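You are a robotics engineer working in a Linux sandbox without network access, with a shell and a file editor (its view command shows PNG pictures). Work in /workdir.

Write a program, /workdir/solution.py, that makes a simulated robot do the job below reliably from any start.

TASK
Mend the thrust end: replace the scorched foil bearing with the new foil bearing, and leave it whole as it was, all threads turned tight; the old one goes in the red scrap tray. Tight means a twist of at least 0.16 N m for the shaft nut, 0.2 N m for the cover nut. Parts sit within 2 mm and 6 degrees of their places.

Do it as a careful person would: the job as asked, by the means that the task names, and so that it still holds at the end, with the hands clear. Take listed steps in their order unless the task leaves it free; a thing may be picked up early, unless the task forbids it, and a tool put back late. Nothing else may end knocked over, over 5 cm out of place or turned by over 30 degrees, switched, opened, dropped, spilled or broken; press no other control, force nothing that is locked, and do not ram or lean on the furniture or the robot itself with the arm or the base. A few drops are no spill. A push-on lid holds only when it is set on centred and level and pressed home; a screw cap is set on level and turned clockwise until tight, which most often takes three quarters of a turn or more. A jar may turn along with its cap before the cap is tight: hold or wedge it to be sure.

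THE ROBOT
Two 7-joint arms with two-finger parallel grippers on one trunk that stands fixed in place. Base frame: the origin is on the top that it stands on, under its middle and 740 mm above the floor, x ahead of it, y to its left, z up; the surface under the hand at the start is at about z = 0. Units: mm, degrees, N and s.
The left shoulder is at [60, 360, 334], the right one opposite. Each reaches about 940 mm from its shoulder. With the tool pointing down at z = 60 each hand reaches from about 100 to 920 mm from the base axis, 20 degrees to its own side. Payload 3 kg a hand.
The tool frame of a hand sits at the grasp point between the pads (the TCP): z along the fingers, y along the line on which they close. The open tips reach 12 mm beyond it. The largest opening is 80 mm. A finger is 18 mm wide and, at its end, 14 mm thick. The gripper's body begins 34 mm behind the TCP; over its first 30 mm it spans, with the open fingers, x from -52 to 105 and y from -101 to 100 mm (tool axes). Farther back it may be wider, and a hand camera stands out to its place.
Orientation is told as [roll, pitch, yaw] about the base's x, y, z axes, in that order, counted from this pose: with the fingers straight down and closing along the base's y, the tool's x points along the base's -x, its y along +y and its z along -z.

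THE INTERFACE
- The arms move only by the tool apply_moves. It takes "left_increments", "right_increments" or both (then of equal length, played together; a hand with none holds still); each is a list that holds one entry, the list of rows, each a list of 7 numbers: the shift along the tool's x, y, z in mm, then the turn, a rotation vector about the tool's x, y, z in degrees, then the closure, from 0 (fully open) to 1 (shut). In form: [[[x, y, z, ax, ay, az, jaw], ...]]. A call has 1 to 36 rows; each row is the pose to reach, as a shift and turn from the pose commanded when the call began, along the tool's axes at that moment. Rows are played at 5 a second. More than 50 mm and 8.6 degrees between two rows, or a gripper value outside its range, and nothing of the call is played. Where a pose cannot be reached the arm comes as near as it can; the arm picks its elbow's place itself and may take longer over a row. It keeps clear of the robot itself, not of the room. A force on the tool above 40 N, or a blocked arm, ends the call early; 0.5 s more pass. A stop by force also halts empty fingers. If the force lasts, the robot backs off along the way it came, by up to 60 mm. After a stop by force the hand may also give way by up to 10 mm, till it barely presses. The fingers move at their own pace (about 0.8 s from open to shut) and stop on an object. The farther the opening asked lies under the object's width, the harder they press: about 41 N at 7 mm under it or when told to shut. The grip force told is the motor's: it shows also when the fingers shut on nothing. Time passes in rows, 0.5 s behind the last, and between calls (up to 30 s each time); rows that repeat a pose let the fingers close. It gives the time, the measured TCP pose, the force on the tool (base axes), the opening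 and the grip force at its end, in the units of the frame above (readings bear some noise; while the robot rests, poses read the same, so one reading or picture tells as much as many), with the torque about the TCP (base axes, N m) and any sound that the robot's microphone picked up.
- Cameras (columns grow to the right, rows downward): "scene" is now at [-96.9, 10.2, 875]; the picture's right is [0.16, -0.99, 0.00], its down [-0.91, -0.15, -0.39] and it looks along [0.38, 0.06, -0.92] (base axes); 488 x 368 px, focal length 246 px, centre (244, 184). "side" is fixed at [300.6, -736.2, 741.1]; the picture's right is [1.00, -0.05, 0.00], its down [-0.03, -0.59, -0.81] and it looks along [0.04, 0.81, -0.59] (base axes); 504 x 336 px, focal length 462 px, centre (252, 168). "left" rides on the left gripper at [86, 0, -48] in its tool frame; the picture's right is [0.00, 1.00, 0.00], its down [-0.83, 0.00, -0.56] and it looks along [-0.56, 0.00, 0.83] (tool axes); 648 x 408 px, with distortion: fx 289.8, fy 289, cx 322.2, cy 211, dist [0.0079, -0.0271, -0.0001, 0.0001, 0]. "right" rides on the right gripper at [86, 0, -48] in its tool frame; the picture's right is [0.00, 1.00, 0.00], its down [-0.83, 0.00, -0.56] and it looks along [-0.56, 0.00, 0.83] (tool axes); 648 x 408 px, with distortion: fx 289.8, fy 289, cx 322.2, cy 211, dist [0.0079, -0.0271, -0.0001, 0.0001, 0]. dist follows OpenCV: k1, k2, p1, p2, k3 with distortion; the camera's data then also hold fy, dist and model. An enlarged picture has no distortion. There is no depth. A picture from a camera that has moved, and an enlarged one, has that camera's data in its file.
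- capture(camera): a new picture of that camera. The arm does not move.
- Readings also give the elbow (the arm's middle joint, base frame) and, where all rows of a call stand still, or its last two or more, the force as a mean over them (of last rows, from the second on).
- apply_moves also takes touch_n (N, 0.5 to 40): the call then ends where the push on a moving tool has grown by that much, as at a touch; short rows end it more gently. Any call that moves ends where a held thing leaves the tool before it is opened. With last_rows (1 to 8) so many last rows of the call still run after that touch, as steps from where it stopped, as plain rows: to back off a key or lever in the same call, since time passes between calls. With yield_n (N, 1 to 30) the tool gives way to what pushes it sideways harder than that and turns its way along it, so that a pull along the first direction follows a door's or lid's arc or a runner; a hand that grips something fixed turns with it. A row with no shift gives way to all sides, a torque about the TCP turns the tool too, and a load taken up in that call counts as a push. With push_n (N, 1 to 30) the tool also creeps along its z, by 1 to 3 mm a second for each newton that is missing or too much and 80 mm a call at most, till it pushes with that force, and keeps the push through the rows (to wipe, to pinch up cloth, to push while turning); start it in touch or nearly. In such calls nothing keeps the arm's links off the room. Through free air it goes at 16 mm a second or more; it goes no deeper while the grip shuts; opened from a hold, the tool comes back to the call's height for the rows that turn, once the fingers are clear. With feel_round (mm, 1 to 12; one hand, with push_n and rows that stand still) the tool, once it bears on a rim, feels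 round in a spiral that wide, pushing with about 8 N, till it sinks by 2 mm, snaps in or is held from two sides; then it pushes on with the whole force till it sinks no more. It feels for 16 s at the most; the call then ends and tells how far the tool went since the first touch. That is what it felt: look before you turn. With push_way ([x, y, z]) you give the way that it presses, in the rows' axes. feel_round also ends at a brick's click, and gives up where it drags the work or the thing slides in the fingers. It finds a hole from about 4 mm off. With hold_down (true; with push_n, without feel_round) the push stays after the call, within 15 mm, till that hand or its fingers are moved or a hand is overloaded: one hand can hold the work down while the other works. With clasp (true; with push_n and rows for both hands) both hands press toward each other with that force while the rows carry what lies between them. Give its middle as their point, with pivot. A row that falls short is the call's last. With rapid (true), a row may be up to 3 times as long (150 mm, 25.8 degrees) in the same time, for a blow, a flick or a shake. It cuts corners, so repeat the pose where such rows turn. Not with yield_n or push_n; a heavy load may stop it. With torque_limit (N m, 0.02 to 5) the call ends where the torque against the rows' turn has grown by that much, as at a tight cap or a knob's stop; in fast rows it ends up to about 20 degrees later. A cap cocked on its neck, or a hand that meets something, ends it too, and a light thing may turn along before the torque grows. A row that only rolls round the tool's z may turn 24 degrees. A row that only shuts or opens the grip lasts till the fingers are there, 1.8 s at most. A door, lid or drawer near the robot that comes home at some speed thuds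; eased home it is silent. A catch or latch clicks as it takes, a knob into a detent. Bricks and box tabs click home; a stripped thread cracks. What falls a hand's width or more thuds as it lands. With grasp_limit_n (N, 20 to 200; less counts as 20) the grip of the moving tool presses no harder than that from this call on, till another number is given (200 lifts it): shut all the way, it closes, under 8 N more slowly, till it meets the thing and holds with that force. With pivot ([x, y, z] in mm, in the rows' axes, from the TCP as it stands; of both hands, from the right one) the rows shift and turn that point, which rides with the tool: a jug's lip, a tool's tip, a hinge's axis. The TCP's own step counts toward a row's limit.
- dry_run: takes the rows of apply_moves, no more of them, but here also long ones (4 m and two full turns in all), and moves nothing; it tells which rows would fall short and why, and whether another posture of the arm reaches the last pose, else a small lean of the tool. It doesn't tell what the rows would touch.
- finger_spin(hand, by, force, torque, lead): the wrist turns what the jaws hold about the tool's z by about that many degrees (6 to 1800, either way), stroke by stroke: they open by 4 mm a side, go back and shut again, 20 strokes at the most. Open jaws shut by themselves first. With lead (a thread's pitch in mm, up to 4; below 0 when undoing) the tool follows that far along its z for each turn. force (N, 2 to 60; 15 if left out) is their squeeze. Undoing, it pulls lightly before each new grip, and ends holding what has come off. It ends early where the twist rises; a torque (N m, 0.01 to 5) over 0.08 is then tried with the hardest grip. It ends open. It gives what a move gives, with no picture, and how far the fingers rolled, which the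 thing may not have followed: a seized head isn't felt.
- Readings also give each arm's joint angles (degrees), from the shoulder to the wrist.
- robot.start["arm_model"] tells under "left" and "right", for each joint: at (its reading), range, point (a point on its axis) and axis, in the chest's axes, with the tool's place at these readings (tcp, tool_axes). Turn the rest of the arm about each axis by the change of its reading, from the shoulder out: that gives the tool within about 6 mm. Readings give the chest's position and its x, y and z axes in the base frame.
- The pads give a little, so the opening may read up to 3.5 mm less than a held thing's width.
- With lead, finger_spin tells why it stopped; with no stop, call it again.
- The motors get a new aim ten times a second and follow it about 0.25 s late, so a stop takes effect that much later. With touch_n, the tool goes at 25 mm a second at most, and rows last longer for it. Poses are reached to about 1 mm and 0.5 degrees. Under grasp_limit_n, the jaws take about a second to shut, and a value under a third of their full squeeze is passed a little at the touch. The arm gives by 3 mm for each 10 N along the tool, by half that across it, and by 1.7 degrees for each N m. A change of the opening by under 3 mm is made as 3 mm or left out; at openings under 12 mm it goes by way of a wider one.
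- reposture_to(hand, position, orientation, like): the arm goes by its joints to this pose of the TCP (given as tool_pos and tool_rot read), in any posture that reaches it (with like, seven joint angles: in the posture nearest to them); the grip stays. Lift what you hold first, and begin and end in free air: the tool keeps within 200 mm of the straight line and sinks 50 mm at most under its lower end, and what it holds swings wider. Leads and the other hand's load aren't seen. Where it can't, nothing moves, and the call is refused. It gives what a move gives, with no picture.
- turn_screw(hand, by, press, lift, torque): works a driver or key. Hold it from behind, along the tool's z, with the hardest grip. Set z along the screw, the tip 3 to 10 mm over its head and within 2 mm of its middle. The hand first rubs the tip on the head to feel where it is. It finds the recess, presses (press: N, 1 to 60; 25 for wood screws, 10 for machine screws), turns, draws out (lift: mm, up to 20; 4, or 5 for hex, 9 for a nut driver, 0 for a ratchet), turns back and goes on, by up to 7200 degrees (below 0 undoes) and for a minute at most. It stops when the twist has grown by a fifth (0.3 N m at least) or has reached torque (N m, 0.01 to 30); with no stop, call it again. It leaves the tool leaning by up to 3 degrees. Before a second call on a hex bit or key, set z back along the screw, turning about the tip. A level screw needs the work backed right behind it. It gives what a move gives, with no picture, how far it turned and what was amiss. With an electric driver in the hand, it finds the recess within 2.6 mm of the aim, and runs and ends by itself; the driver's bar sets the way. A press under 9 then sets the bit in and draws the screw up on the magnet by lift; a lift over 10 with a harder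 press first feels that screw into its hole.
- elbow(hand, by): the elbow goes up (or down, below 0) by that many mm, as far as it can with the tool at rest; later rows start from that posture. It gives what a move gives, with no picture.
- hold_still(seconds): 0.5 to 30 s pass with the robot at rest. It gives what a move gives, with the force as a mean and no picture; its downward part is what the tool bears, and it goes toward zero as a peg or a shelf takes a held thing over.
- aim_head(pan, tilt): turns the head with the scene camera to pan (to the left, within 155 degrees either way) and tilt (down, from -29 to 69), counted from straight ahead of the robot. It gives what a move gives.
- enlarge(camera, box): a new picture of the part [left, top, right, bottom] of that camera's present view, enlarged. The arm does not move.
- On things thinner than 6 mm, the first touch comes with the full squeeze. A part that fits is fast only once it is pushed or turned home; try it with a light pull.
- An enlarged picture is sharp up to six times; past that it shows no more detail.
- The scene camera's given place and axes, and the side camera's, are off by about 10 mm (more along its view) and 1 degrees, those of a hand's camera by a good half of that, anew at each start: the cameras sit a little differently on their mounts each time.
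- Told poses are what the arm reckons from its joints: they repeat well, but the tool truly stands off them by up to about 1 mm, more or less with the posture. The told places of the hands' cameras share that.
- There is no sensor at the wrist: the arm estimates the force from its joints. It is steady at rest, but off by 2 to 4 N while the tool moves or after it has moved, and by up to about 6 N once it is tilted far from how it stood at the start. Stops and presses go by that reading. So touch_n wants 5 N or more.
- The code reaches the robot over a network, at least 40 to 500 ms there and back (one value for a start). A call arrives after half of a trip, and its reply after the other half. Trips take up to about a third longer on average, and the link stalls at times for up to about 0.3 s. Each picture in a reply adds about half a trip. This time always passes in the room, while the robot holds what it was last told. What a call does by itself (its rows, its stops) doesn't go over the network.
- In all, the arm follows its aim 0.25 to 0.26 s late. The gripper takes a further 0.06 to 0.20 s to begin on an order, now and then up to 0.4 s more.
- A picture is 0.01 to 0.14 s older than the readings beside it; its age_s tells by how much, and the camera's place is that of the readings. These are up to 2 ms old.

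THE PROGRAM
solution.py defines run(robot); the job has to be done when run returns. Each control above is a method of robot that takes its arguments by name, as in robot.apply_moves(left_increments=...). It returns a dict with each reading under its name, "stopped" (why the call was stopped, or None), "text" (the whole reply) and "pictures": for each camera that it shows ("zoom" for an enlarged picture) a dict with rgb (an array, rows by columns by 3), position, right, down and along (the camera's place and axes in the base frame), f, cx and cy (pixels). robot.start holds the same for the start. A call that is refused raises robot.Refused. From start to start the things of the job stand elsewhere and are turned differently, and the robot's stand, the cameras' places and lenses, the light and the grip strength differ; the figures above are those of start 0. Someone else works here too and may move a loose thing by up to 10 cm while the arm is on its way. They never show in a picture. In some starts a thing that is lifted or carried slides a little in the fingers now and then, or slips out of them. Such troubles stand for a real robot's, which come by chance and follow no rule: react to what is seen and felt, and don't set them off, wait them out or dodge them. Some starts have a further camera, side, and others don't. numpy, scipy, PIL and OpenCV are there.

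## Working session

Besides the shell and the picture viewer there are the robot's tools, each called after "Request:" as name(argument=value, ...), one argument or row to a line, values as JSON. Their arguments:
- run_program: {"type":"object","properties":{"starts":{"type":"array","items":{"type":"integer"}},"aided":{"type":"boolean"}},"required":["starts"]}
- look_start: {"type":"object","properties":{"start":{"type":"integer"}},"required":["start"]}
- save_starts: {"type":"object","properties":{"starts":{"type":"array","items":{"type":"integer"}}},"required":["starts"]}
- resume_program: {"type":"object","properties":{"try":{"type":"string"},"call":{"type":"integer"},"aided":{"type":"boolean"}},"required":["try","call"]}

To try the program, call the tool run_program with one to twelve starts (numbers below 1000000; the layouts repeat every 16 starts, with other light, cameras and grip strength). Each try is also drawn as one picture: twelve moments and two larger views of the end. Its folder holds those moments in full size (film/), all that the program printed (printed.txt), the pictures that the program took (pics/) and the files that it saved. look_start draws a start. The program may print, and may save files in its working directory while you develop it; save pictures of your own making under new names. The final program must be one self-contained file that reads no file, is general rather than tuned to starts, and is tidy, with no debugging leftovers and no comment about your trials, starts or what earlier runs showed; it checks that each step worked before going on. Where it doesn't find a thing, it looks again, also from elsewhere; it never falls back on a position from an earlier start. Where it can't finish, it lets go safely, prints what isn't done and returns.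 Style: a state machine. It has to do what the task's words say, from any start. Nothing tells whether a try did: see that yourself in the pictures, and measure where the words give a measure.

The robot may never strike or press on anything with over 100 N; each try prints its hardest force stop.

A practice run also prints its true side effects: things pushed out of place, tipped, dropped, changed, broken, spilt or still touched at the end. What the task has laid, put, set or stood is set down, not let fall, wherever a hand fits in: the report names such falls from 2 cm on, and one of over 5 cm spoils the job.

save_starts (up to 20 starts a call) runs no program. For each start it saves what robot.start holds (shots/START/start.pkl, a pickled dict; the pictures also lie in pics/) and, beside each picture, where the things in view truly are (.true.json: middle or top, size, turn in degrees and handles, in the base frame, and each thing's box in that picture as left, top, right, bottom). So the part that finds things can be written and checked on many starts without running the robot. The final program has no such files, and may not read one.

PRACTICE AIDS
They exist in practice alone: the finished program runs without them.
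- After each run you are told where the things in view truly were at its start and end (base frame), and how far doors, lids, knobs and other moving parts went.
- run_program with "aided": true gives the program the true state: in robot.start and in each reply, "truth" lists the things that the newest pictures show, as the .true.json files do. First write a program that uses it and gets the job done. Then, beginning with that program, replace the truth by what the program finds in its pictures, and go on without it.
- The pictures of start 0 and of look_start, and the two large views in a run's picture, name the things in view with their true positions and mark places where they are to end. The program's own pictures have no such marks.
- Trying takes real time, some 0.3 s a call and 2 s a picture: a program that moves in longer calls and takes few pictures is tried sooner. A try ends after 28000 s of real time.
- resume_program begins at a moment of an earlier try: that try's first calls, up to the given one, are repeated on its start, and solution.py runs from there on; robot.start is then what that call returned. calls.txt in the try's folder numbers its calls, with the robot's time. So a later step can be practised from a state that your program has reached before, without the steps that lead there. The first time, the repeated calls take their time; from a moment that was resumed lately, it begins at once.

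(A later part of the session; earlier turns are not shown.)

```bash
cd /workdir; sed -n 1,380p dev/src/60_job.py
```

```text
# ------------------------------------------------------------------ the job

SURVEY_POSES = [pose_at((400, -520, 400), -90), pose_at((420, -300, 420), 0), pose_at((420, -300, 420), 100),
                pose_at((560, -40, 400), 180), pose_at((420, 60, 420), 190), pose_at((380, 200, 400), 120),
                pose_at((380, 200, 420), -45)]
FURTHER_POSES = [pose_at((330, -60, 400), 160), pose_at((580, -150, 400), 60)]
WAIST = 5.0                 # how far beyond the grasp point a part's gripped band lies
LOW_THINGS = 15.0           # up to this height the map can't tell how high a thing is
STUD_SIDESTEP = 40.0        # yaw from the line of the studs at which the hand passes between them
MOST_STROKES = 24
MOST_TROUBLES = 7           # for one step on one part
MOST_STEPS = 250


class State(Enum):
    SURVEY = auto()
    CALIBRATE = auto()
    MAP = auto()
    RECORD = auto()
    PLAN = auto()
    UNSCREW = auto()
    LIFT_OFF = auto()
    STOW = auto()
    SCRAP = auto()
    FETCH = auto()
    SEAT = auto()
    TIGHTEN = auto()
    SEARCH = auto()
    INSPECT = auto()
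    RECOVER = auto()
    GIVE_UP = auto()
    RETIRE = auto()
    DONE = auto()


class Job:
    """The state machine. Each state is a method that returns the next state, or raises Trouble.

    The right arm does the work; the left one only fetches or scraps where the right one can't reach.
    """

    def __init__(self, robot):
        self.robot = robot
        self.right, self.left = self.arms = Arm(robot, "right"), Arm(robot, "left")
        nut_grips, bearing_grips = [Grip(14.5, 25, 34)], [Grip(30.5, 49, 62)]
        self.nuts = [Part(f"{side} cover nut", COVER_NUT, (x, 0, FLANGE_TOP), STUD_TOP, nut_grips, twist=0.2)
                     for side, x in (("right", STUD_OFFSET), ("left", -STUD_OFFSET))]
        cover_grips = [Grip(73, 25.5, 42), Grip(80, 25.5, 42), Grip(18, 65.5, WIDEST), Grip(32, 65.5, WIDEST)]
        self.cover = Part("cover", COVER, (0, 0, HOUSING_TOP), 97, cover_grips)
        self.shaft_nut = Part("shaft nut", SHAFT_NUT, (0, 0, 104), SHAFT_TOP, nut_grips, twist=0.16)
        self.runner = Part("runner", RUNNER, (0, 0, 84), SHAFT_TOP, [Grip(20.5, 23.5, 40), Grip(8, 53, 66)])
        self.old = Part("scorched bearing", OLD_BEARING, (0, 0, 54), SHAFT_TOP, bearing_grips)
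        self.new = Part("new bearing", NEW_BEARING, (0, 0, 54), SHAFT_TOP, bearing_grips, status=LOST)
        self.strip_order = [*self.nuts, self.cover, self.shaft_nut, self.runner, self.old]
        self.build_order = [self.new, self.runner, self.shaft_nut, self.cover, *self.nuts]
        self.room = Room(self.arms, robot.start["pictures"]["scene"]["position"], [*self.strip_order, self.new])
        self.arm, self.scrapper, self.part = self.right, self.right, None
        self.views, self.outlooks = [], SURVEY_POSES + FURTHER_POSES
        self.cover_places, self.records = [], {}
        self.troubles, self.resume = Counter(), State.SURVEY

    def run(self):
        state = State.SURVEY
        for _ in range(MOST_STEPS):
            if state is State.DONE:
                return
            state = self.step(state)
        self.step(self.step(State.GIVE_UP))

    def step(self, state):
        try:
            return getattr(self, state.name.lower())()
        except (Trouble, self.robot.Refused) as trouble:
            print(f"{state.name.lower()}{f' ({self.part.name})' if self.part else ''}: {trouble}")
            if state in (State.GIVE_UP, State.RETIRE):
                return State.RETIRE if state is State.GIVE_UP else State.DONE
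            if state is not State.RECOVER:
                self.resume = state if state in (State.SURVEY, State.CALIBRATE, State.MAP) else State.PLAN
            self.troubles[state, self.part] += 1
            return State.RECOVER if self.troubles[state, self.part] < MOST_TROUBLES else State.GIVE_UP

    # ---- states: finding things

    def survey(self):
        self.use(self.right)
        self.look_round(len(SURVEY_POSES))
        self.cover_places = [place for place in spot(self.views, COVER, HOUSING_TOP) if self.room.robot_gap(place) > 100]
        if not self.cover_places:
            raise Trouble("the thrust end is not in sight")
        return State.CALIBRATE

    def calibrate(self):
        if not self.cover_places:
            return State.SURVEY
        arm, place = self.arm, self.cover_places.pop(0)
        self.room.survey(self.views)
        self.travel(pose_at(place + 220 * UP, arm.middle_yaw(place)))
        frame, score = fit([arm.look(place + 60 * UP, 110)], COVER, COVER.postures(place, [0]), [28, 28, 0, 0, 0, 10])
        if score < FAIR_MATCH:
            raise Trouble("what was spotted is not the cover")
        self.cover_places.append(frame.place)
        fixture = frame.turned(180 * (frame.yaw > 0)) @ Frame(-self.cover.seat)
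        features = [(part.shape, Frame(part.seat)) for part in (self.cover, *self.nuts)]
        self.room.fixture = self.calibrate_on(fixture, features, 135, 85)
        for part in self.strip_order:
            part.frame = self.seat_of(part)
        self.views = [view.remounted(arm.mount) for view in self.views]
        return State.MAP

    def map(self):
        if self.troubles[State.MAP, None]:
            self.look_round(2)
        self.room.tray = tray_in(self.views)
        if self.room.tray is None:
            raise Trouble("the red scrap tray is not in sight")
        for place in spot(self.views, NEW_BEARING):
            nearest = sorted(self.views, key=lambda view: (not view.shows(place, 20), view.pixel_size(place)))[:2]
            frame, score = fit(nearest, NEW_BEARING, [Frame(place)], [10, 10, 0, 0, 0, 0])
            if score > FAIR_MATCH:
                self.new.frame, self.new.status = frame, LOOSE
                self.room.survey(self.views)
                self.records[HOME] = Record(self.views[-len(SURVEY_POSES):], self.room.clouds())
                return State.PLAN
        raise Trouble("the new bearing is not in sight")

    def record(self):
        """Take the wide views again with the cover off, to have them at hand if a part should get lost."""
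        self.use(self.right)
        self.records[LOOSE] = Record(self.look_again(self.records[HOME]), self.room.clouds())
        return State.PLAN

    def search(self):
        part = self.part
        self.use(self.right)
        frame, score = self.examine(part, part.frame.outward(part.shape.middle))
        if score < SURE_MATCH:
            finds = [(frame, score - 0.05)]
            for place in self.clues(part):
                finds.append(self.examine(part, place))
                if finds[-1][1] > SURE_MATCH:
                    break
            frame, score = best_of(finds)
        if score < GOOD_MATCH - 0.01 * self.troubles[State.SEARCH, part]:
            raise Trouble("it is nowhere to be seen")
        seat = self.seat_of(part)
        crosswise = not part.shape.is_round and abs(frame.axes[:, 0] @ seat.axes[:, 1]) > 0.15
        if gap(frame.place, seat.place) < 9 and frame.tilt < 15 and not crosswise:
            self.note_on_post(part, frame.place if gap(frame.place, seat.place) > 2 else seat.place, frame.place[2])
        else:
            self.note_loose(part, frame)
        return State.PLAN

    def plan(self):
        stripping = self.old.status in ON_POST
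        for self.part in self.room.parts:
            if self.part.status == LOST:
                return State.SEARCH
            if self.part.status == HELD:
                if self.part is self.old:
                    return State.SCRAP
                return State.STOW if stripping or self.part.askew or self.arm is self.left else State.SEAT
        if self.cover.status == LOOSE and LOOSE not in self.records:
            return State.RECORD
        if stripping:
            for self.part in self.strip_order:
                if self.part.status in ON_POST:
                    return State.UNSCREW if self.part.twist else State.LIFT_OFF
                if gap(self.part.frame.place, self.room.fixture.place) < HOUSING_RADIUS + 10:
                    return State.FETCH
        for self.part in (self.old, *self.build_order):
            if self.part.status == LOOSE:
                return State.FETCH
            if self.part.status == PERCHED:
                return State.TIGHTEN if self.part.twist else State.LIFT_OFF
        return State.INSPECT

    # ---- states: taking apart

    def unscrew(self):
        nut, arm = self.part, self.use(self.right)
        first, last = self.straddle(nut, 1)
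        lead, rise = (last - first) / 360 * THREAD_PITCH, np.inf
        for _ in range(MOST_STROKES):
            foot = nut.frame.place[2]
            arm.roll(0, last, arm.aim[2] + lead)
            if not arm.holds(nut):
                raise Trouble(f"the fingers shut to {arm.width:.0f} mm")
            if (foot + lead > nut.rest - 0.6 or rise < 0.3 * lead) and self.pulls_free(nut):
                self.draw_off(nut, Frame((*nut.frame.place[:2], arm.pose[2] - nut.grip.height)))
                return State.PLAN
            arm.roll(nut.grip.opening, first, foot + lead + nut.grip.height)
            rise = self.see_on_post(nut, foot + lead, 3) - foot
        raise Trouble("it does not come off")

    def lift_off(self):
        part, arm = self.part, self.use(self.right)
        place = part.frame.outward(part.grip.height * UP)
        poses = np.array([pose_at(place, yaw) for yaw in self.yaws_on_post(part)])
        pose = self.room.choose(arm, poses, 0, part.grip.opening, FIXTURE_TOP)
        if pose is None:
            raise Trouble("the hand can't get at it")
        arm.set_opening(part.grip.opening)
        self.travel(at_height(pose, max(pose[2] + 25, SHAFT_TOP + 22)))
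        self.see_on_post(part, part.frame.place[2], 3)
        self.shut_on(part, at_height(pose, part.frame.place[2] + part.grip.height))
        self.draw_off(part, part.frame)
        return State.PLAN

    def stow(self):
        """Put the held part on a free place, as near to upright as the hand can turn it."""
        part, arm = self.part, self.arm
        shared = self.arms if arm is self.left or part is self.old else [arm]
        saved_for = self.cover if part in self.nuts and self.cover.status in ON_POST else None
        for tries, place in zip(range(16), self.room.free_spots(part, shared, saved_for)):
            poses, tilts = self.layings(part, place, PITCHES if part.askew else [0])
            unrest = part.shape.unrest(tilts)
            costs = np.where(unrest < unrest.min() + 12 + 2 * tries, 3 * unrest + 0.3 * np.hypot(*poses.T[4:]), np.inf)
            pose = self.room.choose(arm, poses, costs, part.grip.opening, tries=6)
            if pose is not None:
                self.hover(pose, 27)
                if self.room.is_bare(arm.look(), place, part):
                    self.lower_and_let_go(part, pose, part.grip.opening)
                    return State.PLAN
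        raise Trouble("there is no free place for it")

    def scrap(self):
        part, room = self.part, self.room
        pose = self.tray_pose(part)
        if pose is not None:
            self.hover(pose, 50)
            lookout, room.tray = self.arm.aim, self.find_tray()
            if gap(room.tray.place, lookout) > 45 or self.arm.aim is not lookout:
                return State.SCRAP
            pose = self.tray_pose(part)
        if pose is None:
            self.scrapper = self.left if self.arm is self.right else self.right
            return State.STOW
        self.lower_and_let_go(part, pose, part.grip.width + 8)
        return State.PLAN

    # ---- states: building up

    def fetch(self):
        part, shape = self.part, self.part.shape
        first = self.scrapper if part is self.old else self.right
        for arm in (first, self.left if first is self.right else self.right):
            self.use(arm)
            pose = self.grasp_pose(part)
            if pose is not None:
                break
        else:
            raise Trouble("neither hand can get at it")
        if not arm.calibrated:
            part.frame = self.calibrate_on(part.frame, [(shape, Frame((0, 0, 0)))], shape.height, 70)
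            return State.FETCH
        arm.set_opening(part.grip.opening)
        planned, grasp = part.frame, part.frame.inverse() @ Frame(pose[:3], tool_axes(pose))
        for more, span in ((60, 14), (0, 4)):
            self.hover(pose, more)
            if not self.see_loose(part, span):
                return State.PLAN
            if gap(part.frame.place, planned.place) > 8 or slant(part.frame.axes[:, 2] @ planned.axes) > 8:
                return State.FETCH
            pose = pose_of(part.frame @ grasp, pose[3])
        arm.move(at_height(pose, arm.aim[2]))
        self.shut_on(part, pose, loosely=part.frame.tilt > 6 or abs(grasp.place @ grasp.axes)[0] > 3)
        self.take_up(part, part.frame)
        arm.slide_to(arm.aim[2] + 15, 5)
        return State.PLAN

    def seat(self):
        part, arm = self.part, self.arm
        yaws = self.yaws_on_post(part)
        pose = self.room.choose(arm, self.seatings(part, yaws), 0, part.grip.opening, FIXTURE_TOP)
        if pose is None:
            raise Trouble("the hand can't bring it to its post")
        self.travel(at_height(pose, pose[2] + max(part.entry, SHAFT_TOP) - part.rest + 16))
        if not self.check_grip(part) and not self.troubles[State.SEAT, part]:
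            raise Trouble("it does not sit straight in the fingers")
        poses = self.seatings(part, yaws)
        pose = poses[abs(poses[:, 3] - arm.aim[3]).argmin()]
        arm.move(at_height(pose, arm.aim[2]), at_height(pose, pose[2] + part.entry - part.rest + 5))
        if (abs(arm.pose - arm.aim) > PLAY).any() or gap(arm.aim, pose) > 0.3:
            arm.move(at_height(pose, arm.aim[2]))
        self.push_home(part)
        arm.load = None
        self.note_on_post(part, self.seat_of(part).place, part.rest)
        arm.set_opening(part.grip.opening)
        if not part.twist:
            arm.slide_to(arm.aim[2] + 25, 8)
        if self.see_on_post(part, part.rest + 2, 6) > part.rest + 2.5:
            raise Trouble(f"it stands {part.frame.place[2] - part.rest:.1f} mm too high")
        return State.PLAN

    def tighten(self):
        nut, arm = self.part, self.use(self.right)
        first, last = self.straddle(nut, -1)
        lead, stalls = (first - last) / 360 * THREAD_PITCH, 0
        for _ in range(MOST_STROKES):
            foot = nut.frame.place[2]
            press = 2.0 if foot > nut.rest - 1.5 else 0.0
            arm.roll(0, last, arm.aim[2] - lead - press)
            twist = arm.twist
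            if not arm.holds(nut):
                raise Trouble(f"the fingers shut to {arm.width:.0f} mm")
            arm.roll(nut.grip.opening, first, max(foot - lead, nut.seat[2]) + nut.grip.height)
            twist -= arm.twist
            stalls = stalls + 1 if foot - self.see_on_post(nut, foot - lead, 3) < 0.5 * lead else 0
            if stalls and nut.frame.place[2] < nut.seat[2] + 1.5 and (twist > nut.twist or stalls > 2):
                nut.status = HOME
                return State.PLAN
            if stalls > 3:
                print(f"the {nut.name} does not go down its thread")
                self.troubles[State.TIGHTEN, nut] += 1
                return State.UNSCREW if self.troubles[State.TIGHTEN, nut] < MOST_TROUBLES else State.GIVE_UP
        raise Trouble("it does not get tight")

    def inspect(self):
        arm, place = self.use(self.right), self.room.fixture.place
        self.part = None
        self.travel(pose_at(place + 240 * UP, self.room.fixture.yaw + 90))
        view = arm.look(place + 130 * UP, 80)
        for part in (self.cover, *self.nuts):
            frame, score = fit([view], part.shape, [self.seat_of(part)], [0, 1.2, 5, 0, 0, 0], arm.tool.axes)
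            if score < FAIR_MATCH or abs(frame.place[2] - part.seat[2]) > 2:
                self.part = part
                raise Trouble("it is not seen in its seat")
        return State.RETIRE

    # ---- states: trouble and ending

    def recover(self):
        arm, part = self.arm, self.part
        arm.read(self.robot.hold_still(seconds=0.5))
        self.room.shunned.append(arm.aim)
        if arm.load is not None and arm.holds(arm.load):
            arm.load.askew = True
        elif part is not None:
            if arm.load is not None:
                part.frame, arm.load = Frame(arm.tool.place, part.frame.axes), None
            part.status = LOST
            arm.set_opening(min(max(part.grip.opening, arm.width + 6), WIDEST))
        self.rise()
        return self.resume

    def give_up(self):
        if self.arm.load is not None and self.arm.holds(self.arm.load):
            self.part = self.arm.load
            self.stow()
        return State.RETIRE

    def retire(self):
        undone = [f"the {part.name} is {part.status}" for part in self.build_order if part.status != HOME]
        if self.old.status != SCRAPPED:
            undone.insert(0, f"the {self.old.name} is {self.old.status}")
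        print("Not done: " + "; ".join(undone) + "." if undone else "The bearing is replaced and all threads are tight.")
        arm = self.arm
        if arm.load is not None and arm.holds(arm.load):
            arm.feel_down(arm.load.grip.height - 5, 2.5)
        arm.load = None
        arm.set_opening(min(max(arm.opening, arm.width + 8), WIDEST))
        self.rise(60)
        return State.DONE

    # ---- getting about

    def use(self, arm):
        """Make this the working arm, with the other one parked out of its way."""
        other = self.left if arm is self.right else self.right
        if not other.parked:
            self.arm = other
            self.travel(other.rest)
        self.arm, arm.parked, other.parked = arm, False, True
        return arm

    def travel(self, pose):
        self.arm.move(*self.room.route(self.arm, pose))

    def cleared(self, pose):
        """The pose, raised as far as it takes to be well clear of everything."""
```

```bash
cd /workdir; sed -n 381,700p dev/src/60_job.py
```

```text
        return at_height(pose, max(pose[2], self.room.clear_heights(self.arm, pose[None])[0]))

    def hover(self, pose, more=0.0):
        self.travel(self.cleared(pose) + [0, 0, more, 0, 0, 0])

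    def try_travel(self, pose):
        """Go to a pose, or higher where it is not clear. False if it is out of reach."""
        pose = self.cleared(pose)
        reached = self.arm.reaches(self.room.route(self.arm, pose))
        if reached:
            self.travel(pose)
        return reached

    def rise(self, more=1.0):
        self.arm.slide_to(self.cleared(self.arm.aim)[2] + more, 12)

    def seat_of(self, part):
        return self.room.fixture @ Frame(part.seat)

    def yaws_on_post(self, part):
        """The yaws at which a part is brought to its post or taken from it."""
        middle = self.arm.middle_yaw(self.seat_of(part).place)
        if part.twist:
            return middle + np.arange(ROLL_RANGE, 0, -30)
        sidesteps = [0] if part is self.cover else [-STUD_SIDESTEP, STUD_SIDESTEP]
        yaws = self.room.fixture.yaw + lattice(180.0 * np.arange(-2, 4), sidesteps).sum(1)
        return yaws[abs(yaws - middle) < ROLL_RANGE]

    def seatings(self, part, yaws):
        """Tool poses that bring the held part to rest on its post, at each of the yaws."""
        rest = Frame((*self.seat_of(part).place[:2], part.rest))
        return np.array([pose_of(rest.turned(yaw) @ part.in_hand.inverse(), yaw) for yaw in yaws])

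    def layings(self, part, place, pitches):
        """Tool poses that lay the held part on a place, and how far from upright it then is."""
        poses = self.arm.stances(place, pitches)
        axes = tool_axes(poses)
        poses[:, :2] -= (axes @ part.in_hand.outward(part.shape.middle))[:, :2]
        poses[:, 2] -= (np.vstack([part.in_hand.outward(part.shape.points), FINGERTIPS]) @ axes[:, 2].T).min(0)
        return poses, slant(axes @ part.in_hand.axes[:, 2])

    def graspings(self, part, offset):
        """Tool poses at which the fingers close round a loose part, off its middle by an offset along the pads."""
        band = part.frame.outward((part.grip.height - WAIST) * UP)
        poses = self.arm.stances(band, PITCHES, heading(part.frame.axes[:, 2]), 5)
        axes = tool_axes(poses)
        poses[:, :3] += axes @ [offset, 0, -WAIST]
        poses[:, 2] = np.maximum(poses[:, 2], part.floor + 1.2 - (FINGERTIPS @ axes[:, 2].T).min(0))
        return poses

    def grasp_costs(self, part, poses, plain):
        """How far each grasp is from square on the part, from one that can stand it upright, and from having room."""
        arm, axis = self.arm, part.frame.axes[:, 2] @ tool_axes(poses)
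        tilts = slant(axis @ tool_axes(arm.stances(poses[0, :3], PITCHES)[:len(PITCHES)]).transpose(0, 2, 1))
        lean, skew = np.hypot(*poses.T[4:]), abs(axis[:, 1])
        costs = 2 * part.shape.unrest(tilts).min(0) + 0.5 * lean + 230 * skew + 300 * (skew > 0.36)
        if part.frame.tilt < 6:
            costs += 150 * ((lean > 0) | (not plain))
            costs += 0 if part.shape.is_round else abs((poses[:, 3] - part.frame.yaw + 90) % 180 - 90)
        costs += np.min([self.room.rate(arm, poses, part.grip.opening, part.floor + low, part) + 12 * low
                         for low in (0, LOW_THINGS)], 0)
        solid = part.frame.outward(part.shape.solid)
        return np.array([np.inf if np.isinf(cost) or hand_meets(pose, part.grip.opening, solid) else cost
                         for pose, cost in zip(poses, costs)])

    def tray_pose(self, part):
        """The best way to stand the held part in the tray: upright in its middle, else aside or leaning."""
        tray = self.room.tray
        places = tray.outward(lattice([-25, 0, 25], [-22, 0, 22], [TRAY_FLOOR]))
        poses, tilts = map(np.concatenate, zip(*(self.layings(part, place, [-20, -10, 0, 10, 20]) for place in places)))
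        return self.room.choose(self.arm, poses, gap(poses, tray.place) + tilts, part.grip.width + 8, tries=80)

    def grasp_pose(self, part):
        """Pick the grip and the pose to take a loose part; None if the arm has no way."""
        ways = []
        for offset, part.grip in product((0, -6, 6), part.grips):
            if not ways or min(cost for _, _, cost in ways) > 100:
                poses = self.graspings(part, offset)
                costs = self.grasp_costs(part, poses, not ways) + 25 * abs(offset)
                ways += zip([part.grip] * len(poses), poses, costs)
        grips, poses, costs = zip(*ways)
        best = self.room.best_in_reach(self.arm, np.array(poses), np.array(costs), 80)
        part.grip = grips[best or 0]
        return None if best is None else poses[best]

    # ---- looking

    def look_round(self, count):
        """Add wide views from the next outlooks."""
        for pose in self.outlooks[:count]:
            if self.try_travel(pose):
                self.views.append(self.arm.look())
        self.outlooks = self.outlooks[count:] + self.outlooks[:count]

    def look_again(self, record):
        """Wide views from the poses of a record."""
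        views = []
        for earlier in record.views:
            if self.try_travel(earlier.pose):
                self.arm.set_opening(WIDEST)
                views.append(self.arm.look())
        return views

    def clues(self, part):
        """Look the bench over; returns the places where it has changed as if by a lost part."""
        room = self.room
        record = self.records.get(self.cover.status, self.records.get(LOOSE, self.records[HOME]))
        views = self.look_again(record)
        room.tray, room.easel = tray_in(views) or room.tray, easel_in(views) or room.easel
        return room.changes(record, views, part.shape) + [room.tray.place] * (part is self.old)

    def examine(self, part, place):
        """Look closely for a lost part near a place, from the fixture's far side; returns its best frame and match."""
        arm, shape, room = self.arm, part.shape, self.room
        finds = [self.look_at_post(part)] if gap(place, self.seat_of(part).place) < 40 else []
        if finds and finds[0][1] > SURE_MATCH and not room.is_taken(shape, finds[0][0]):
            return finds[0]
        span, middle = max(16, 0.45 * shape.radius), arm.middle_yaw(place)
        places, views = room.footings(place, span), []
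        facing = np.clip((heading(room.fixture.place - place) - middle + 180) % 360 - 180, -95, 95) + middle
        above = [pose_at(places[-1] + (shape.height + 110) * UP, facing + aside) for aside in (-50, 50)]
        afar = [view.pose for view in sorted(self.records[HOME].views, key=lambda view: view.pixel_size(place))
                if view.shows(place, 20)]
        for pose in above + afar:
            if len(views) < 2 and self.try_travel(pose):
                views.append(arm.look(places[0] + shape.middle, shape.radius + span + 8 + np.ptp(places, 0)[2] / 2))
        finds += [fit_lying(views, shape, places, span)] if views else []
        return best_of([(part.frame, 0), *(find for find in finds if not room.is_taken(shape, find[0]))])

    def calibrate_on(self, anchor, features, top, radius):
        """Calibrate the hand's camera on things that stand round `anchor`; returns where that truly is."""
        arm, views = self.arm, []
        middle, target = arm.middle_yaw(anchor.place), anchor.outward(top * UP)
        for yaw, aside, height in ((130, 0, 120), (60, 45, 75), (0, 0, 135), (-60, -45, 75), (-130, 0, 100), (-20, 25, 60)):
            if self.try_travel(pose_at(target + aside * direction(anchor.yaw) + height * UP, middle + yaw)):
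                views.append(arm.look(target, radius))
        mount, anchor, miss = calibrate(views, anchor, features, arm.mount)
        if miss > 0.4:
            raise Trouble("the views from the hand do not agree")
        arm.mount, arm.calibrated = mount, True
        return anchor

    def find_tray(self):
        """Look for the tray from here, then from the outlooks."""
        view = self.arm.look()
        for _ in self.outlooks:
            tray = tray_in([view])
            if tray is not None:
                return tray
            self.look_round(1)
            view = self.views[-1]
        raise Trouble("the red scrap tray is not in sight")

    def look_at_post(self, part):
        """Look from two sides for a lost part anywhere on its post; returns the best frame and its match."""
        arm, seat, views = self.arm, self.seat_of(part), []
        reach = (part.entry - part.seat[2]) / 2 + 2
        guess = seat @ Frame((reach - 2) * UP)
        for aside in (-70, 70):
            self.travel(pose_at((*seat.place[:2], 205), arm.middle_yaw(seat.place) + aside))
            views.append(arm.look(guess.outward(part.shape.height * UP), part.shape.radius + reach))
        frame, score = fit(views, part.shape, [guess], [8, 8, reach, 0, 0, 0])
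        return best_of([(frame, score), fit(views, part.shape, [frame], [4, 4, 4, 10, 10, 0])])

    def see_on_post(self, part, foot, reach):
        """Measure and return the height of a part's foot on its post, which is within `reach` of `foot`."""
        guess = Frame((*part.frame.place[:2], foot), part.frame.axes)
        view = self.arm.look(guess.outward(part.shape.height * UP), part.shape.radius + reach + 4)
        frame, score = fit([view], part.shape, [guess], [0, 1.2, reach, 0, 0, 0], self.arm.tool.axes)
        if score < FAIR_MATCH:
            raise Trouble("it is not seen on its post")
        self.note_on_post(part, guess.place, frame.place[2])
        return frame.place[2]

    def note_on_post(self, part, place, foot):
        part.frame, part.grip = Frame((*place[:2], foot), self.room.fixture.axes), part.grips[0]
        seated = np.linalg.norm(part.frame.place - self.seat_of(part).place) < 1.7
        part.status = HOME if seated and not part.twist else PERCHED

    def see_loose(self, part, span):
        """Look for a loose part within `span` of its place. True if it is there; else it is lost."""
        shape = part.shape
        view = self.arm.look(part.frame.outward(shape.middle), shape.radius + span + 12)
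        spin = 0 if shape.is_round and not 6 < part.frame.tilt < 174 else min(span, 10)
        frame, score = fit([view], shape, [part.frame], [span, span, 0, 0, 0, spin])
        if score < FAIR_MATCH:
            print(f"the {part.name} is not where it was")
            part.status = LOST
        else:
            self.note_loose(part, frame)
        return part.status != LOST

    def note_loose(self, part, frame):
        scrapped = part is self.old and self.room.in_tray(frame.outward(part.shape.middle), 10)
        part.frame, part.status = frame, SCRAPPED if scrapped else LOOSE

    def check_grip(self, part):
        """See how far the held part has slid or turned in the fingers. False if it is not seen straight in them."""
        arm, shape = self.arm, part.shape
        guess = arm.tool @ part.in_hand
        view = arm.look(guess.outward(shape.height * UP), shape.radius + 10)
        yaws, spin = ([0], 0) if shape.is_round else (range(-80, 100, 20), 10)
        frame, score = fit([view], shape, [guess.turned(yaw) for yaw in yaws], [0, 0.5, 9, 0, 0, spin], arm.tool.axes)
        if score > FAIR_MATCH:
            seen = arm.tool.inverse() @ frame
            part.in_hand = Frame(seen.place * UP, seen.axes)
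        return score > FAIR_MATCH

    # ---- handling

    def shut_on(self, part, pose, loosely=False):
        """Go down round the part from right above it, and grip it; a tumbled part may be taken at any width."""
        arm = self.arm
        if arm.feel_down(pose[2], 2.5) and arm.aim[2] > pose[2] + 3:
            raise Trouble("the fingers met something on the way down")
        arm.set_opening(0)
        if loosely and arm.width > 10 and not arm.holds(part):
            part.grip = part.grip._replace(width=arm.width)
        if not arm.holds(part):
            raise Trouble(f"the fingers shut to {arm.width:.0f} mm")

    def take_up(self, part, frame):
        """Note that the gripped part, last seen at `frame`, goes with the hand from now on."""
        arm = self.arm
        part.in_hand, part.askew = arm.tool.inverse() @ frame, max(frame.tilt, np.hypot(*arm.aim[4:])) > 6
        part.askew |= part.grip is not part.grips[0] or gap(part.in_hand.place, (0, 0)) > 4
        if not part.askew:
            yaw = 0 if part.shape.is_round else (frame.yaw - arm.pose[3] + 90) % 180 - 90
            part.in_hand = Frame(part.in_hand.place * UP, TOOL_DOWN).turned(yaw)
        part.status, arm.load = HELD, part

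    def draw_off(self, part, frame):
        """Pull a gripped part up its post until it is clear."""
        arm = self.arm
        self.take_up(part, frame)
        top = arm.aim[2] + max(part.entry, SHAFT_TOP) - frame.place[2] + 8
        if part is self.old:
            arm.slide_to(arm.aim[2] + 20)
        arm.slide_to(top, 5)
        if not arm.holds(part):
            raise Trouble("it stayed behind")

    def straddle(self, nut, sense):
        """Put the open fingers round a nut; returns the yaws between which to turn it (1: off, -1: on)."""
        arm, place = self.arm, nut.frame.outward(nut.grip.height * UP)
        middle = arm.middle_yaw(place)
        if gap(arm.aim, place) > 3 or arm.aim[2] > place[2] + 8:
            arm.set_opening(nut.grip.opening)
            self.travel(pose_at(place + 25 * UP, middle - 0.6 * sense * ROLL_RANGE))
            self.see_on_post(nut, nut.frame.place[2], 4)
            place = nut.frame.outward(nut.grip.height * UP)
            arm.move(pose_at(place + 23 * UP, arm.aim[3]))
            if arm.feel_down(place[2], 2.5):
                raise Trouble("the fingers met something on the way down")
        else:
            arm.move(pose_at(place, arm.aim[3]))
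        ends = []
        for way in (-sense, sense):
            yaws = (middle + way * angle for angle in np.arange(ROLL_RANGE, 0, -30))
            ends.append(next((yaw for yaw in yaws if arm.reaches([pose_at(place, yaw)])), middle))
        if ends[0] == ends[1]:
            raise Trouble("the wrist can't turn there")
        arm.roll(nut.grip.opening, ends[0], place[2])
        return ends

    def pulls_free(self, nut):
        """Try the gripped nut with a light pull."""
        arm = self.arm
        z, force = arm.aim[2], arm.force[2]
        arm.slide_to(z + 4.5)
        if force - arm.force[2] < 6.5 and arm.pose[2] > z + 2 and arm.holds(nut):
            return True
        arm.slide_to(z)
        return False

    def push_home(self, part):
        """Lower the held part on its post until it bears on its seat, easing it on where it catches."""
        arm, near = self.arm, 2.0 if part.twist else 1.2

        def proud():
            return (arm.tool @ part.in_hand).place[2] - part.rest

        for attempt, force in enumerate((14, 14, 24, 24, 0)):
            if not arm.feel_down(arm.aim[2] - proud() - 7):
                raise Trouble("it met nothing on its post")
            if proud() > near:
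                self.check_grip(part)
            if proud() < near:
                return
            if force and (attempt % 2 or proud() > part.entry - part.rest - 4):
                arm.play([arm.aim] * 2, push_n=8, feel_round=3)
            elif force:
                arm.press_down(arm.aim[2] - proud() - 9, force, 8 * (part.shape.is_round and not part.twist))
        raise Trouble(f"it catches {proud():.0f} mm above its seat")

    def lower_and_let_go(self, part, pose, opening):
        """Set the held part down at a pose, feeling for the last of the way, and see where it stays."""
        arm = self.arm
        self.hover(pose)
        if not arm.feel_down(pose[2] - 12):
            raise Trouble("it met nothing to stand on")
        frame = arm.tool @ part.in_hand
        place = at_height(frame.place, TRAY_FLOOR * self.room.in_tray(frame.place))
        arm.load, part.status, part.frame = None, LOST, frame if part.askew else Frame(place).turned(frame.yaw)
        arm.set_opening(opening)
        arm.slide_to(arm.aim[2] + 50, 15)
        if not part.askew:
            self.see_loose(part, 10)


def run(robot):
    Job(robot).run()
```

```bash
cd /workdir; cat dev/tail.py dev/drop.py dev/base.py dev/lg.sh dev/drops.py dev/sumup.py dev/ed.py
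```

```text
# ---- development only: logging
import pickle as _pickle, re as _re, time as _time, traceback as _tb
np.set_printoptions(precision=2, suppress=True, linewidth=200)
_LOG = open("log.txt", "w"); _T = {}
def _log(*a):
    print(*a, file=_LOG, flush=True)
class _Proxy:
    def __init__(s, robot):
        s._r = robot; s.start = robot.start; s.Refused = robot.Refused; s.n = 0; s.t = 0; s.job = None; s.seen = []
        for t in robot.start.get("truth", []): _log("T0", t)
    def __getattr__(s, name):
        f = getattr(s._r, name)
        def call(**k):
            s.n += 1
            try: r = f(**k)
            except s.Refused as e:
                _log(s.n, name, "REFUSED", str(e)[:200]); raise
            h = "left" if "left_increments" in k or k.get("camera") == "left" else "right"
            opts = {a: b for a, b in k.items() if "increments" not in a}
            rows = k.get(h + "_increments", [[]])[0]
            if name == "dry_run":
                _log(s.n, "dry", h[0], len(rows), "ok" if "every row" in r["text"] else r["text"][:200].replace("\n", " "))
            elif h + "_tool_pos" in r and name in ("apply_moves", "hold_still"):
                s.t = r["time_s"]
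                ex = [l[:170] for l in r["text"].split("\n") if not _re.match(r"(time_s|left_|right_|chest|head pan|left joints|right joints|stops so far)", l)]
                _log(s.n, f"t={s.t}", h[0], f"n={len(rows)}", opts or "", "p", r[h + "_tool_pos"], r[h + "_tool_rot"], "F", r[h + "_contact_force"], "Tz", r[h + "_ft_torque"][2], "w", r[h + "_gripper_width"], "g", r[h + "_grip_force"], ex or "", "q", [round(v) for v in r[h + "_joint angles"]])
            else:
                _log(s.n, name, opts)
                part = s.job.part; s.seen = r.get("truth", []) + [t for t in s.seen if t["name"] not in [u["name"] for u in r.get("truth", [])]]
                for t in r.get("truth", []):
                    if t["name"] in _T and not any(k in t["name"] for k in ("nut", "bearing", "runner", "cover")) and t.get("centre") and (np.abs(np.subtract(t["centre"], _T[t["name"]]["centre"])).max() > 1.5):
                        _log("!! MOVED", t["name"], _T[t["name"]]["centre"], t["centre"])
                    _T[t["name"]] = t
                    if part and (part.name.split()[-1] in t["name"] and part.name.split()[-2:][0] in t["name"]):
                        _log("      truth", t["name"], t.get("centre"), t.get("foot_top_z"), "yaw", t["yaw"], "tilt", t.get("tilt"))
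            return r
        return call
_NAMES = {id(v): k for k, v in list(globals().items()) if isinstance(v, Shape)}
_fit = fit
def fit(views, shape, guesses, span, axes=np.eye(3)):
    t = _time.process_time(); f, sc = _fit(views, shape, guesses, span, axes)
    _log("      fit", _NAMES[id(shape)], f.place, f"yaw {f.yaw:.1f} tilt {f.tilt:.1f} score {sc:.2f} moved", (f.place - guesses[0].place) @ axes, f"g{len(guesses)} {_time.process_time() - t:.1f}s", "span", list(span))
    return f, sc
_calibrate = calibrate
def calibrate(*a):
    m, f, miss = _calibrate(*a); _log("   CAL", m, f.place, f"{f.yaw:.2f} miss {miss:.2f}"); return m, f, miss
_move = Arm.move
def _mv(s, *g):
    _move(s, *g); _log("      err", s.pose - g[-1], "aim", s.aim - g[-1])
Arm.move = _mv
_step = Job.step
def _st(s, state):
    if state is not State.PLAN: _log("==", state.name, s.part.name if s.part else "", "t", s.robot.t, "real", round(_time.time() - s.t0))
    return _step(s, state)
Job.step = _st
_print = print
def print(*a, **k):
    _print(*a, **k)
    if "file" not in k: _log("!!", *a)
_peaks = peaks
def peaks(scores, spacing, count):
    r = _peaks(scores, spacing, count); _log("      peaks", *(f"({p[0]:.0f},{p[1]:.0f})={v:.2f}" for p, v in r)); return r
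def _truth(s, part, mid):
    word = {"scorched bearing": "scorched", "new bearing": "new foil"}.get(part.name, part.name.replace("right ", "").replace("left ", ""))
    ts = [t for t in s.robot.seen if word in t["name"] and (word != "cover" or "nut" not in t["name"])]
    return min(ts, key=lambda t: gap(t["centre"], mid)) if ts else None
_search = Job.search
def _se(s):
    r = _search(s); part = s.part
    mid = part.frame.outward(part.shape.middle); t = _truth(s, part, mid)
    _log(f"LIES {part.name.split()[0][:5]}({mid[0]:.0f},{mid[1]:.0f},{mid[2]:.0f})t{part.frame.tilt:.0f}" + ("P" if part.status in ON_POST else "") + ("?" if t is None else "" if np.linalg.norm(t["centre"] - mid) < 3.5 and abs(t["tilt"] - part.frame.tilt) < 8 else f"WRONG{t['centre']}t{t['tilt']}"))
    return r
Job.search = _se
_examine = Job.examine
def _ex(s, part, place):
    _log("   examine", place); f, sc = _examine(s, part, place); mid = f.outward(part.shape.middle); t = _truth(s, part, mid)
    _log(f"   EXAM {part.name.split()[-1]} {sc:.2f}", "true" if t is not None and np.linalg.norm(t["centre"] - mid) < 5 else "false", mid, round(f.tilt)); return f, sc
Job.examine = _ex
_grasp = Job.grasp_pose
def _gp(s, part):
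    t = _time.process_time(); p = _grasp(s, part); _log("   GRASP", s.arm.name, p, tuple(part.grip), f"{_time.process_time() - t:.1f}s"); return p
Job.grasp_pose = _gp
_HOOKS = []
def run(robot):
    p = _Proxy(robot); job = p.job = Job(p); job.t0 = _time.time()
    for hook in _HOOKS: hook(job, robot)
    try: job.run()
    except Exception:
        print(_tb.format_exc()[-900:])
    _print("t", p.t, "real", round(_time.time() - job.t0), "calls", p.n)
    _pickle.dump(dict(bare=job.room.bare, unknown=job.room.unknown.astype(np.int16), mount=job.right.mount, frames={k: (f.place, f.axes) for k, f in dict(fixture=job.room.fixture, tray=job.room.tray, easel=job.room.easel).items() if f}), open("room.pkl", "wb"))


# ---- development only: drop things on purpose to practise the recovery
MOST_STEPS = 900
_plan = Job.plan
_BUDGET = Counter()
def _sabotage(job):
    arm, part, room, rng = job.arm, job.part, job.room, job.rng
    near_post = gap(arm.aim, room.fixture.place) < 80
    if near_post or part is job.old:
        place = next(room.free_spots(part, [arm], job.cover if part in job.nuts and job.cover.status in ON_POST else None))
        poses, _ = job.layings(part, place, [0]); goal = room.choose(arm, poses, 0, part.grip.opening); goal[2] += 45
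    else:
        goal = room.choose(arm, job.seatings(part, job.yaws_on_post(part)), 0, part.grip.opening, FIXTURE_TOP)
        goal[2] += max(part.entry, SHAFT_TOP) - part.rest + 16
    poses = arm.path(arm.aim, room.route(arm, goal), 30, 8.2)
    k = int(rng.integers(1, len(poses))); kind = "plain"
    if rng.random() < TILTED:
        for _ in range(12):
            p = poses[int(rng.integers(1, len(poses)))].copy()
            p[4:] = rng.uniform(25, 70) * direction(rng.uniform(0, 360))[:2]
            p[2] = room.clear_heights(arm, p[None])[0] + rng.uniform(10, 50)
            if gap(p, room.fixture.place) > 100 and arm.reaches(room.route(arm, p)):
                job.travel(p); poses, k, kind = [p] * 4, 0, "tilted"; break
    while k > 30:
        arm.play(poses[:20]); poses, k = poses[20:], k - 20
    poses = (poses + poses[-1:] * 4)[:k + 4]
    rows = arm.rows(poses)
    for row in rows[arm.name + "_increments"][0][k:]: row[6] = max(1 - (part.grip.width + 12) / 80, 0)
    _log("DROP", part.name, kind, "at", poses[k])
    arm.read(job.robot.apply_moves(**rows)); arm.aim = arm.pose.copy()
    if kind == "tilted":
        up = at_height(arm.aim, arm.aim[2] + 60); arm.opening = arm.width; arm.load = None; arm.move(up); arm.load = part
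    arm.read(job.robot.apply_moves(**{arm.name + "_increments": [[[0, 0, 0, 0, 0, 0, 1]] * 2]})); arm.opening = 0
    job.resume = State.PLAN
    return State.RECOVER
def _pl(job):
    state = _plan(job)
    if state in (State.STOW, State.SEAT, State.SCRAP) and not job.part.askew and job.arm is job.right:
        key = (job.part, job.old.status in ON_POST)
        if _BUDGET[key] < (1 if key[1] else DROPS.get(job.part.name, 1)) and (job.part.name in DROPS):
            _BUDGET[key] += 1
            job.troubles.clear()
            return _sabotage(job)
    return state
Job.plan = _pl
DROPS = {"new bearing": 2, "scorched bearing": 1, "runner": 2, "shaft nut": 2, "cover": 2, "right cover nut": 1, "left cover nut": 1}
_HOOKS.append(lambda job, robot: setattr(job, "rng", np.random.default_rng(int(abs(robot.start["right_tool_pos"][0] * 77 + robot.start["left_tool_pos"][1] * 13)) + SEED)))
SEED, TILTED = 1, 0.0
import pickle, json, glob, sys, time, os
import numpy as np
np.set_printoptions(precision=2,suppress=True,linewidth=170)
for _f in sorted(glob.glob('/workdir/dev/src/*.py')): exec(compile(open(_f).read(),_f,'exec'))
def loadpic(path):
    d=json.load(open(path+'.json')); d['rgb']=cv2.imread(path+'.png')[:,:,::-1].copy(); return d
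def toolof(pic):
    A=np.column_stack([pic[k] for k in('right','down','along')]); M=np.array([[0,1,0],[-.8264,0,-.5632],[-.5632,0,.8264]]).T
    R=Rotation.from_matrix(A@M.T).as_matrix(); return Frame(np.array(pic['position'])-R@[86,0,-48],R)
def draw(view,items,scale=1):
    im=cv2.resize(view.rgb[:,:,::-1].copy(),None,fx=scale,fy=scale)
    for shape,fr in items:
        for p in view.project(shape.outline(fr,view)[0]): cv2.circle(im,tuple(int(c) for c in np.round(((p+.5)*scale-.5)*16)),14,(255,0,255),-1,cv2.LINE_AA,4)
    return im
def sheet(ims,cols,name='a.png',W=None):
    W=W or 1920//cols; H=int(W*411/648); o=[]
    for i in ims:
        k=min(W/i.shape[1],H/i.shape[0]); i=cv2.resize(i,None,fx=k,fy=k,interpolation=cv2.INTER_AREA); b=np.zeros((H,W,3),np.uint8); b[:i.shape[0],:i.shape[1]]=i[:H,:W]; o.append(b)
    while len(o)%cols: o.append(np.zeros_like(o[0]))
    cv2.imwrite('/workdir/pics/'+name,np.vstack([np.hstack(o[r:r+cols]) for r in range(0,len(o),cols)]))
sys.path.insert(0,'/workdir/dev'); from pic import files
import ast,re
def runviews(run,calls,cal=True):
    d=glob.glob(f'/workdir/runs/{run}')[0]; m=files(run)
    mount=pickle.load(open(d+'/room.pkl','rb'))['mount'] if cal else NO_MOUNT
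    out=[]
    st=pickle.load(open(f'/workdir/shots/{int(run.split("start")[1])%32}/start.pkl','rb'))
    t0=Frame(st['right_tool_pos'],Rotation.from_euler('xyz',st['right_tool_rot'],degrees=True).as_matrix()@TOOL_DOWN)
    for c in calls:
        p=loadpic(m[c][:-4]); out.append(View(p,mount,View(p).camera@(View(st['pictures']['right']).camera.inverse()@t0),34))
    return out
def truth0(run):
    d=glob.glob(f'/workdir/runs/{run}')[0]
    return {t['name']:t for t in (ast.literal_eval(l[3:]) for l in open(d+'/log.txt') if l.startswith('T0'))}
#!/bin/bash
# usage: lg.sh rundir fromcall tocall
awk -v a=$2 -v b=$3 '/^[0-9]+ /{n=$1} n>=a && n<=b' /workdir/runs/$1/log.txt | grep -v "^T0\|   err \| dry . [0-9]* ok" | sed -e "s/{'camera': 'right', 'box': .*//" -e 's/, / /g' -e 's/ span .*//' -e 's/stopped in row/row/; s/(right hand): //; s/the force on the tool changed by as much.*/TOUCH/; s/; the commanded pose.*//' -e 's/  */ /g' | cut -c1-${4:-170}
import sys,glob,re
for d in sorted(glob.glob(f'/workdir/runs/{sys.argv[1]}_start*'),key=lambda x:int(x.split('start')[1])):
    L=open(d+'/log.txt').read().split('\n'); n=0; print('#',d.split('/')[-1]); cur=None; out=[]
    for l in L:
        m=re.match(r'(\d+) ',l)
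        if m: n=int(m[1])
        if l.startswith('DROP'): out.append(f'\n [{n}] '+re.sub(r' at .*','',l[5:])+':')
        elif l.startswith('!!'): out.append(f'\n    !{n} '+l[3:90])
        elif l.startswith('LIES') and out: out.append(' '+l[5:])
    print(''.join(out).lstrip('\n'))
import sys,glob,re
for d in sorted(glob.glob(f'/workdir/runs/{sys.argv[1]}_start*'),key=lambda x:int(x.split('start')[1])):
    L=open(d+'/log.txt').read().split('\n'); n=0; out=[]
    for i,l in enumerate(L):
        m=re.match(r'(\d+) ',l)
        if m: n=int(m[1])
        if l.startswith('!!') and 'replaced' not in l:
            t=re.sub(r'the (right|left) arm stopped short: stopped in row \d+ \(\w+ hand\): ','',l[3:]); t=re.sub(r'; the commanded.*|\(the readings.*','',t)
            tr=next((x for x in L[i:i+14] if 'truth' in x),'') if 'left the tool' in t else ''
            out.append(f'[{n}] {t[:110]} {tr.strip()[6:]}')
        if 'heard' in l and 'left the tool' not in l: out.append(f'[{n}] '+re.search(r"heard[^']*",l)[0])
    print(d.split('/')[-1]+f' calls {n}',*out[:int(sys.argv[2]) if len(sys.argv)>2 else 8],sep='\n   ' if out else ' ')
def sub(f,old,new,count=1):
    p='/workdir/dev/src/'+f; s=open(p).read(); assert s.count(old)>=1,(f,old); assert count!=1 or s.count(old)==1,('ambiguous',old); open(p,'w').write(s.replace(old,new))
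def between(f,a,b,new):
    p='/workdir/dev/src/'+f; s=open(p).read(); i=s.index(a); j=s.index(b,i+1); open(p,'w').write(s[:i]+new+s[j:])
J='60_job.py';R='50_room.py';A='40_arm.py';S='20_shapes.py';B='30_bench.py';V='10_view.py'
```

```bash
cd /workdir; ls runs | tail -14; for s in 9 6 8 5; do python dev/drops.py 025 | awk -v s="025_start$s" '/^#/{p=($2==s)} p' | head -24 | cut -c1-200; done
```

```text
024_start4
024_start7
025_start0
025_start1
025_start12
025_start14
025_start2
025_start3
025_start4
025_start5
025_start6
025_start7
025_start8
025_start9
# 025_start9
 [78] right cover nut plain:
    !118 search (right cover nut): it is nowhere to be seen
    !156 search (right cover nut): it is nowhere to be seen
    !194 search (right cover nut): it is nowhere to be seen
    !232 search (right cover nut): it is nowhere to be seen
    !270 search (right cover nut): it is nowhere to be seen
    !308 search (right cover nut): it is nowhere to be seen
    !346 search (right cover nut): it is nowhere to be seen
    !346 Not done: the scorched bearing is in its seat; the new bearing is lying loose; the righ
# 025_start6
 [78] right cover nut plain: right(260,119,8)t0
 [125] left cover nut plain: left(319,129,8)t0
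 [144] cover plain: cover(455,-470,40)t0
 [218] shaft nut plain: shaft(201,108,7)t1
 [237] runner plain:
    !277 search (runner): it is nowhere to be seen
    !315 search (runner): it is nowhere to be seen
    !353 search (runner): it is nowhere to be seen
    !391 search (runner): it is nowhere to be seen
    !399 search (runner): out of reach
    !407 search (runner): out of reach
    !445 search (runner): it is nowhere to be seen
    !445 Not done: the scorched bearing is in its seat; the new bearing is lying loose; the runn
# 025_start8
 [75] right cover nut plain:
    !115 search (right cover nut): it is nowhere to be seen
    !169 search (right cover nut): it is nowhere to be seen right(-43,-4,11)t50WRONG[260.0, 23.0, 135.0]t0
 [251] left cover nut plain: left(225,111,8)t0
 [270] cover plain:
    !310 search (cover): it is nowhere to be seen
    !348 search (cover): it is nowhere to be seen
    !386 search (cover): it is nowhere to be seen
    !424 search (cover): it is nowhere to be seen
    !462 search (cover): it is nowhere to be seen
    !500 search (cover): it is nowhere to be seen
    !538 search (cover): it is nowhere to be seen
    !538 Not done: the scorched bearing is in its seat; the new bearing is lying loose; the cove
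# 025_start5
 [75] right cover nut plain: right(378,-130,7)t0
 [154] left cover nut plain:
    !162 MOVED red scrap tray [300.0, 340.0, 18.0] [300.0, 351.0, 18.0] left(327,249,8)t180
 [208] cover plain:
    !254 search (cover): it is nowhere to be seen
    !298 search (cover): it is nowhere to be seen
    !342 search (cover): it is nowhere to be seen
    !386 search (cover): it is nowhere to be seen
    !430 search (cover): it is nowhere to be seen
    !474 search (cover): it is nowhere to be seen
    !518 search (cover): it is nowhere to be seen
    !518 Not done: the scorched bearing is in its seat; the new bearing is lying loose; the cove
```

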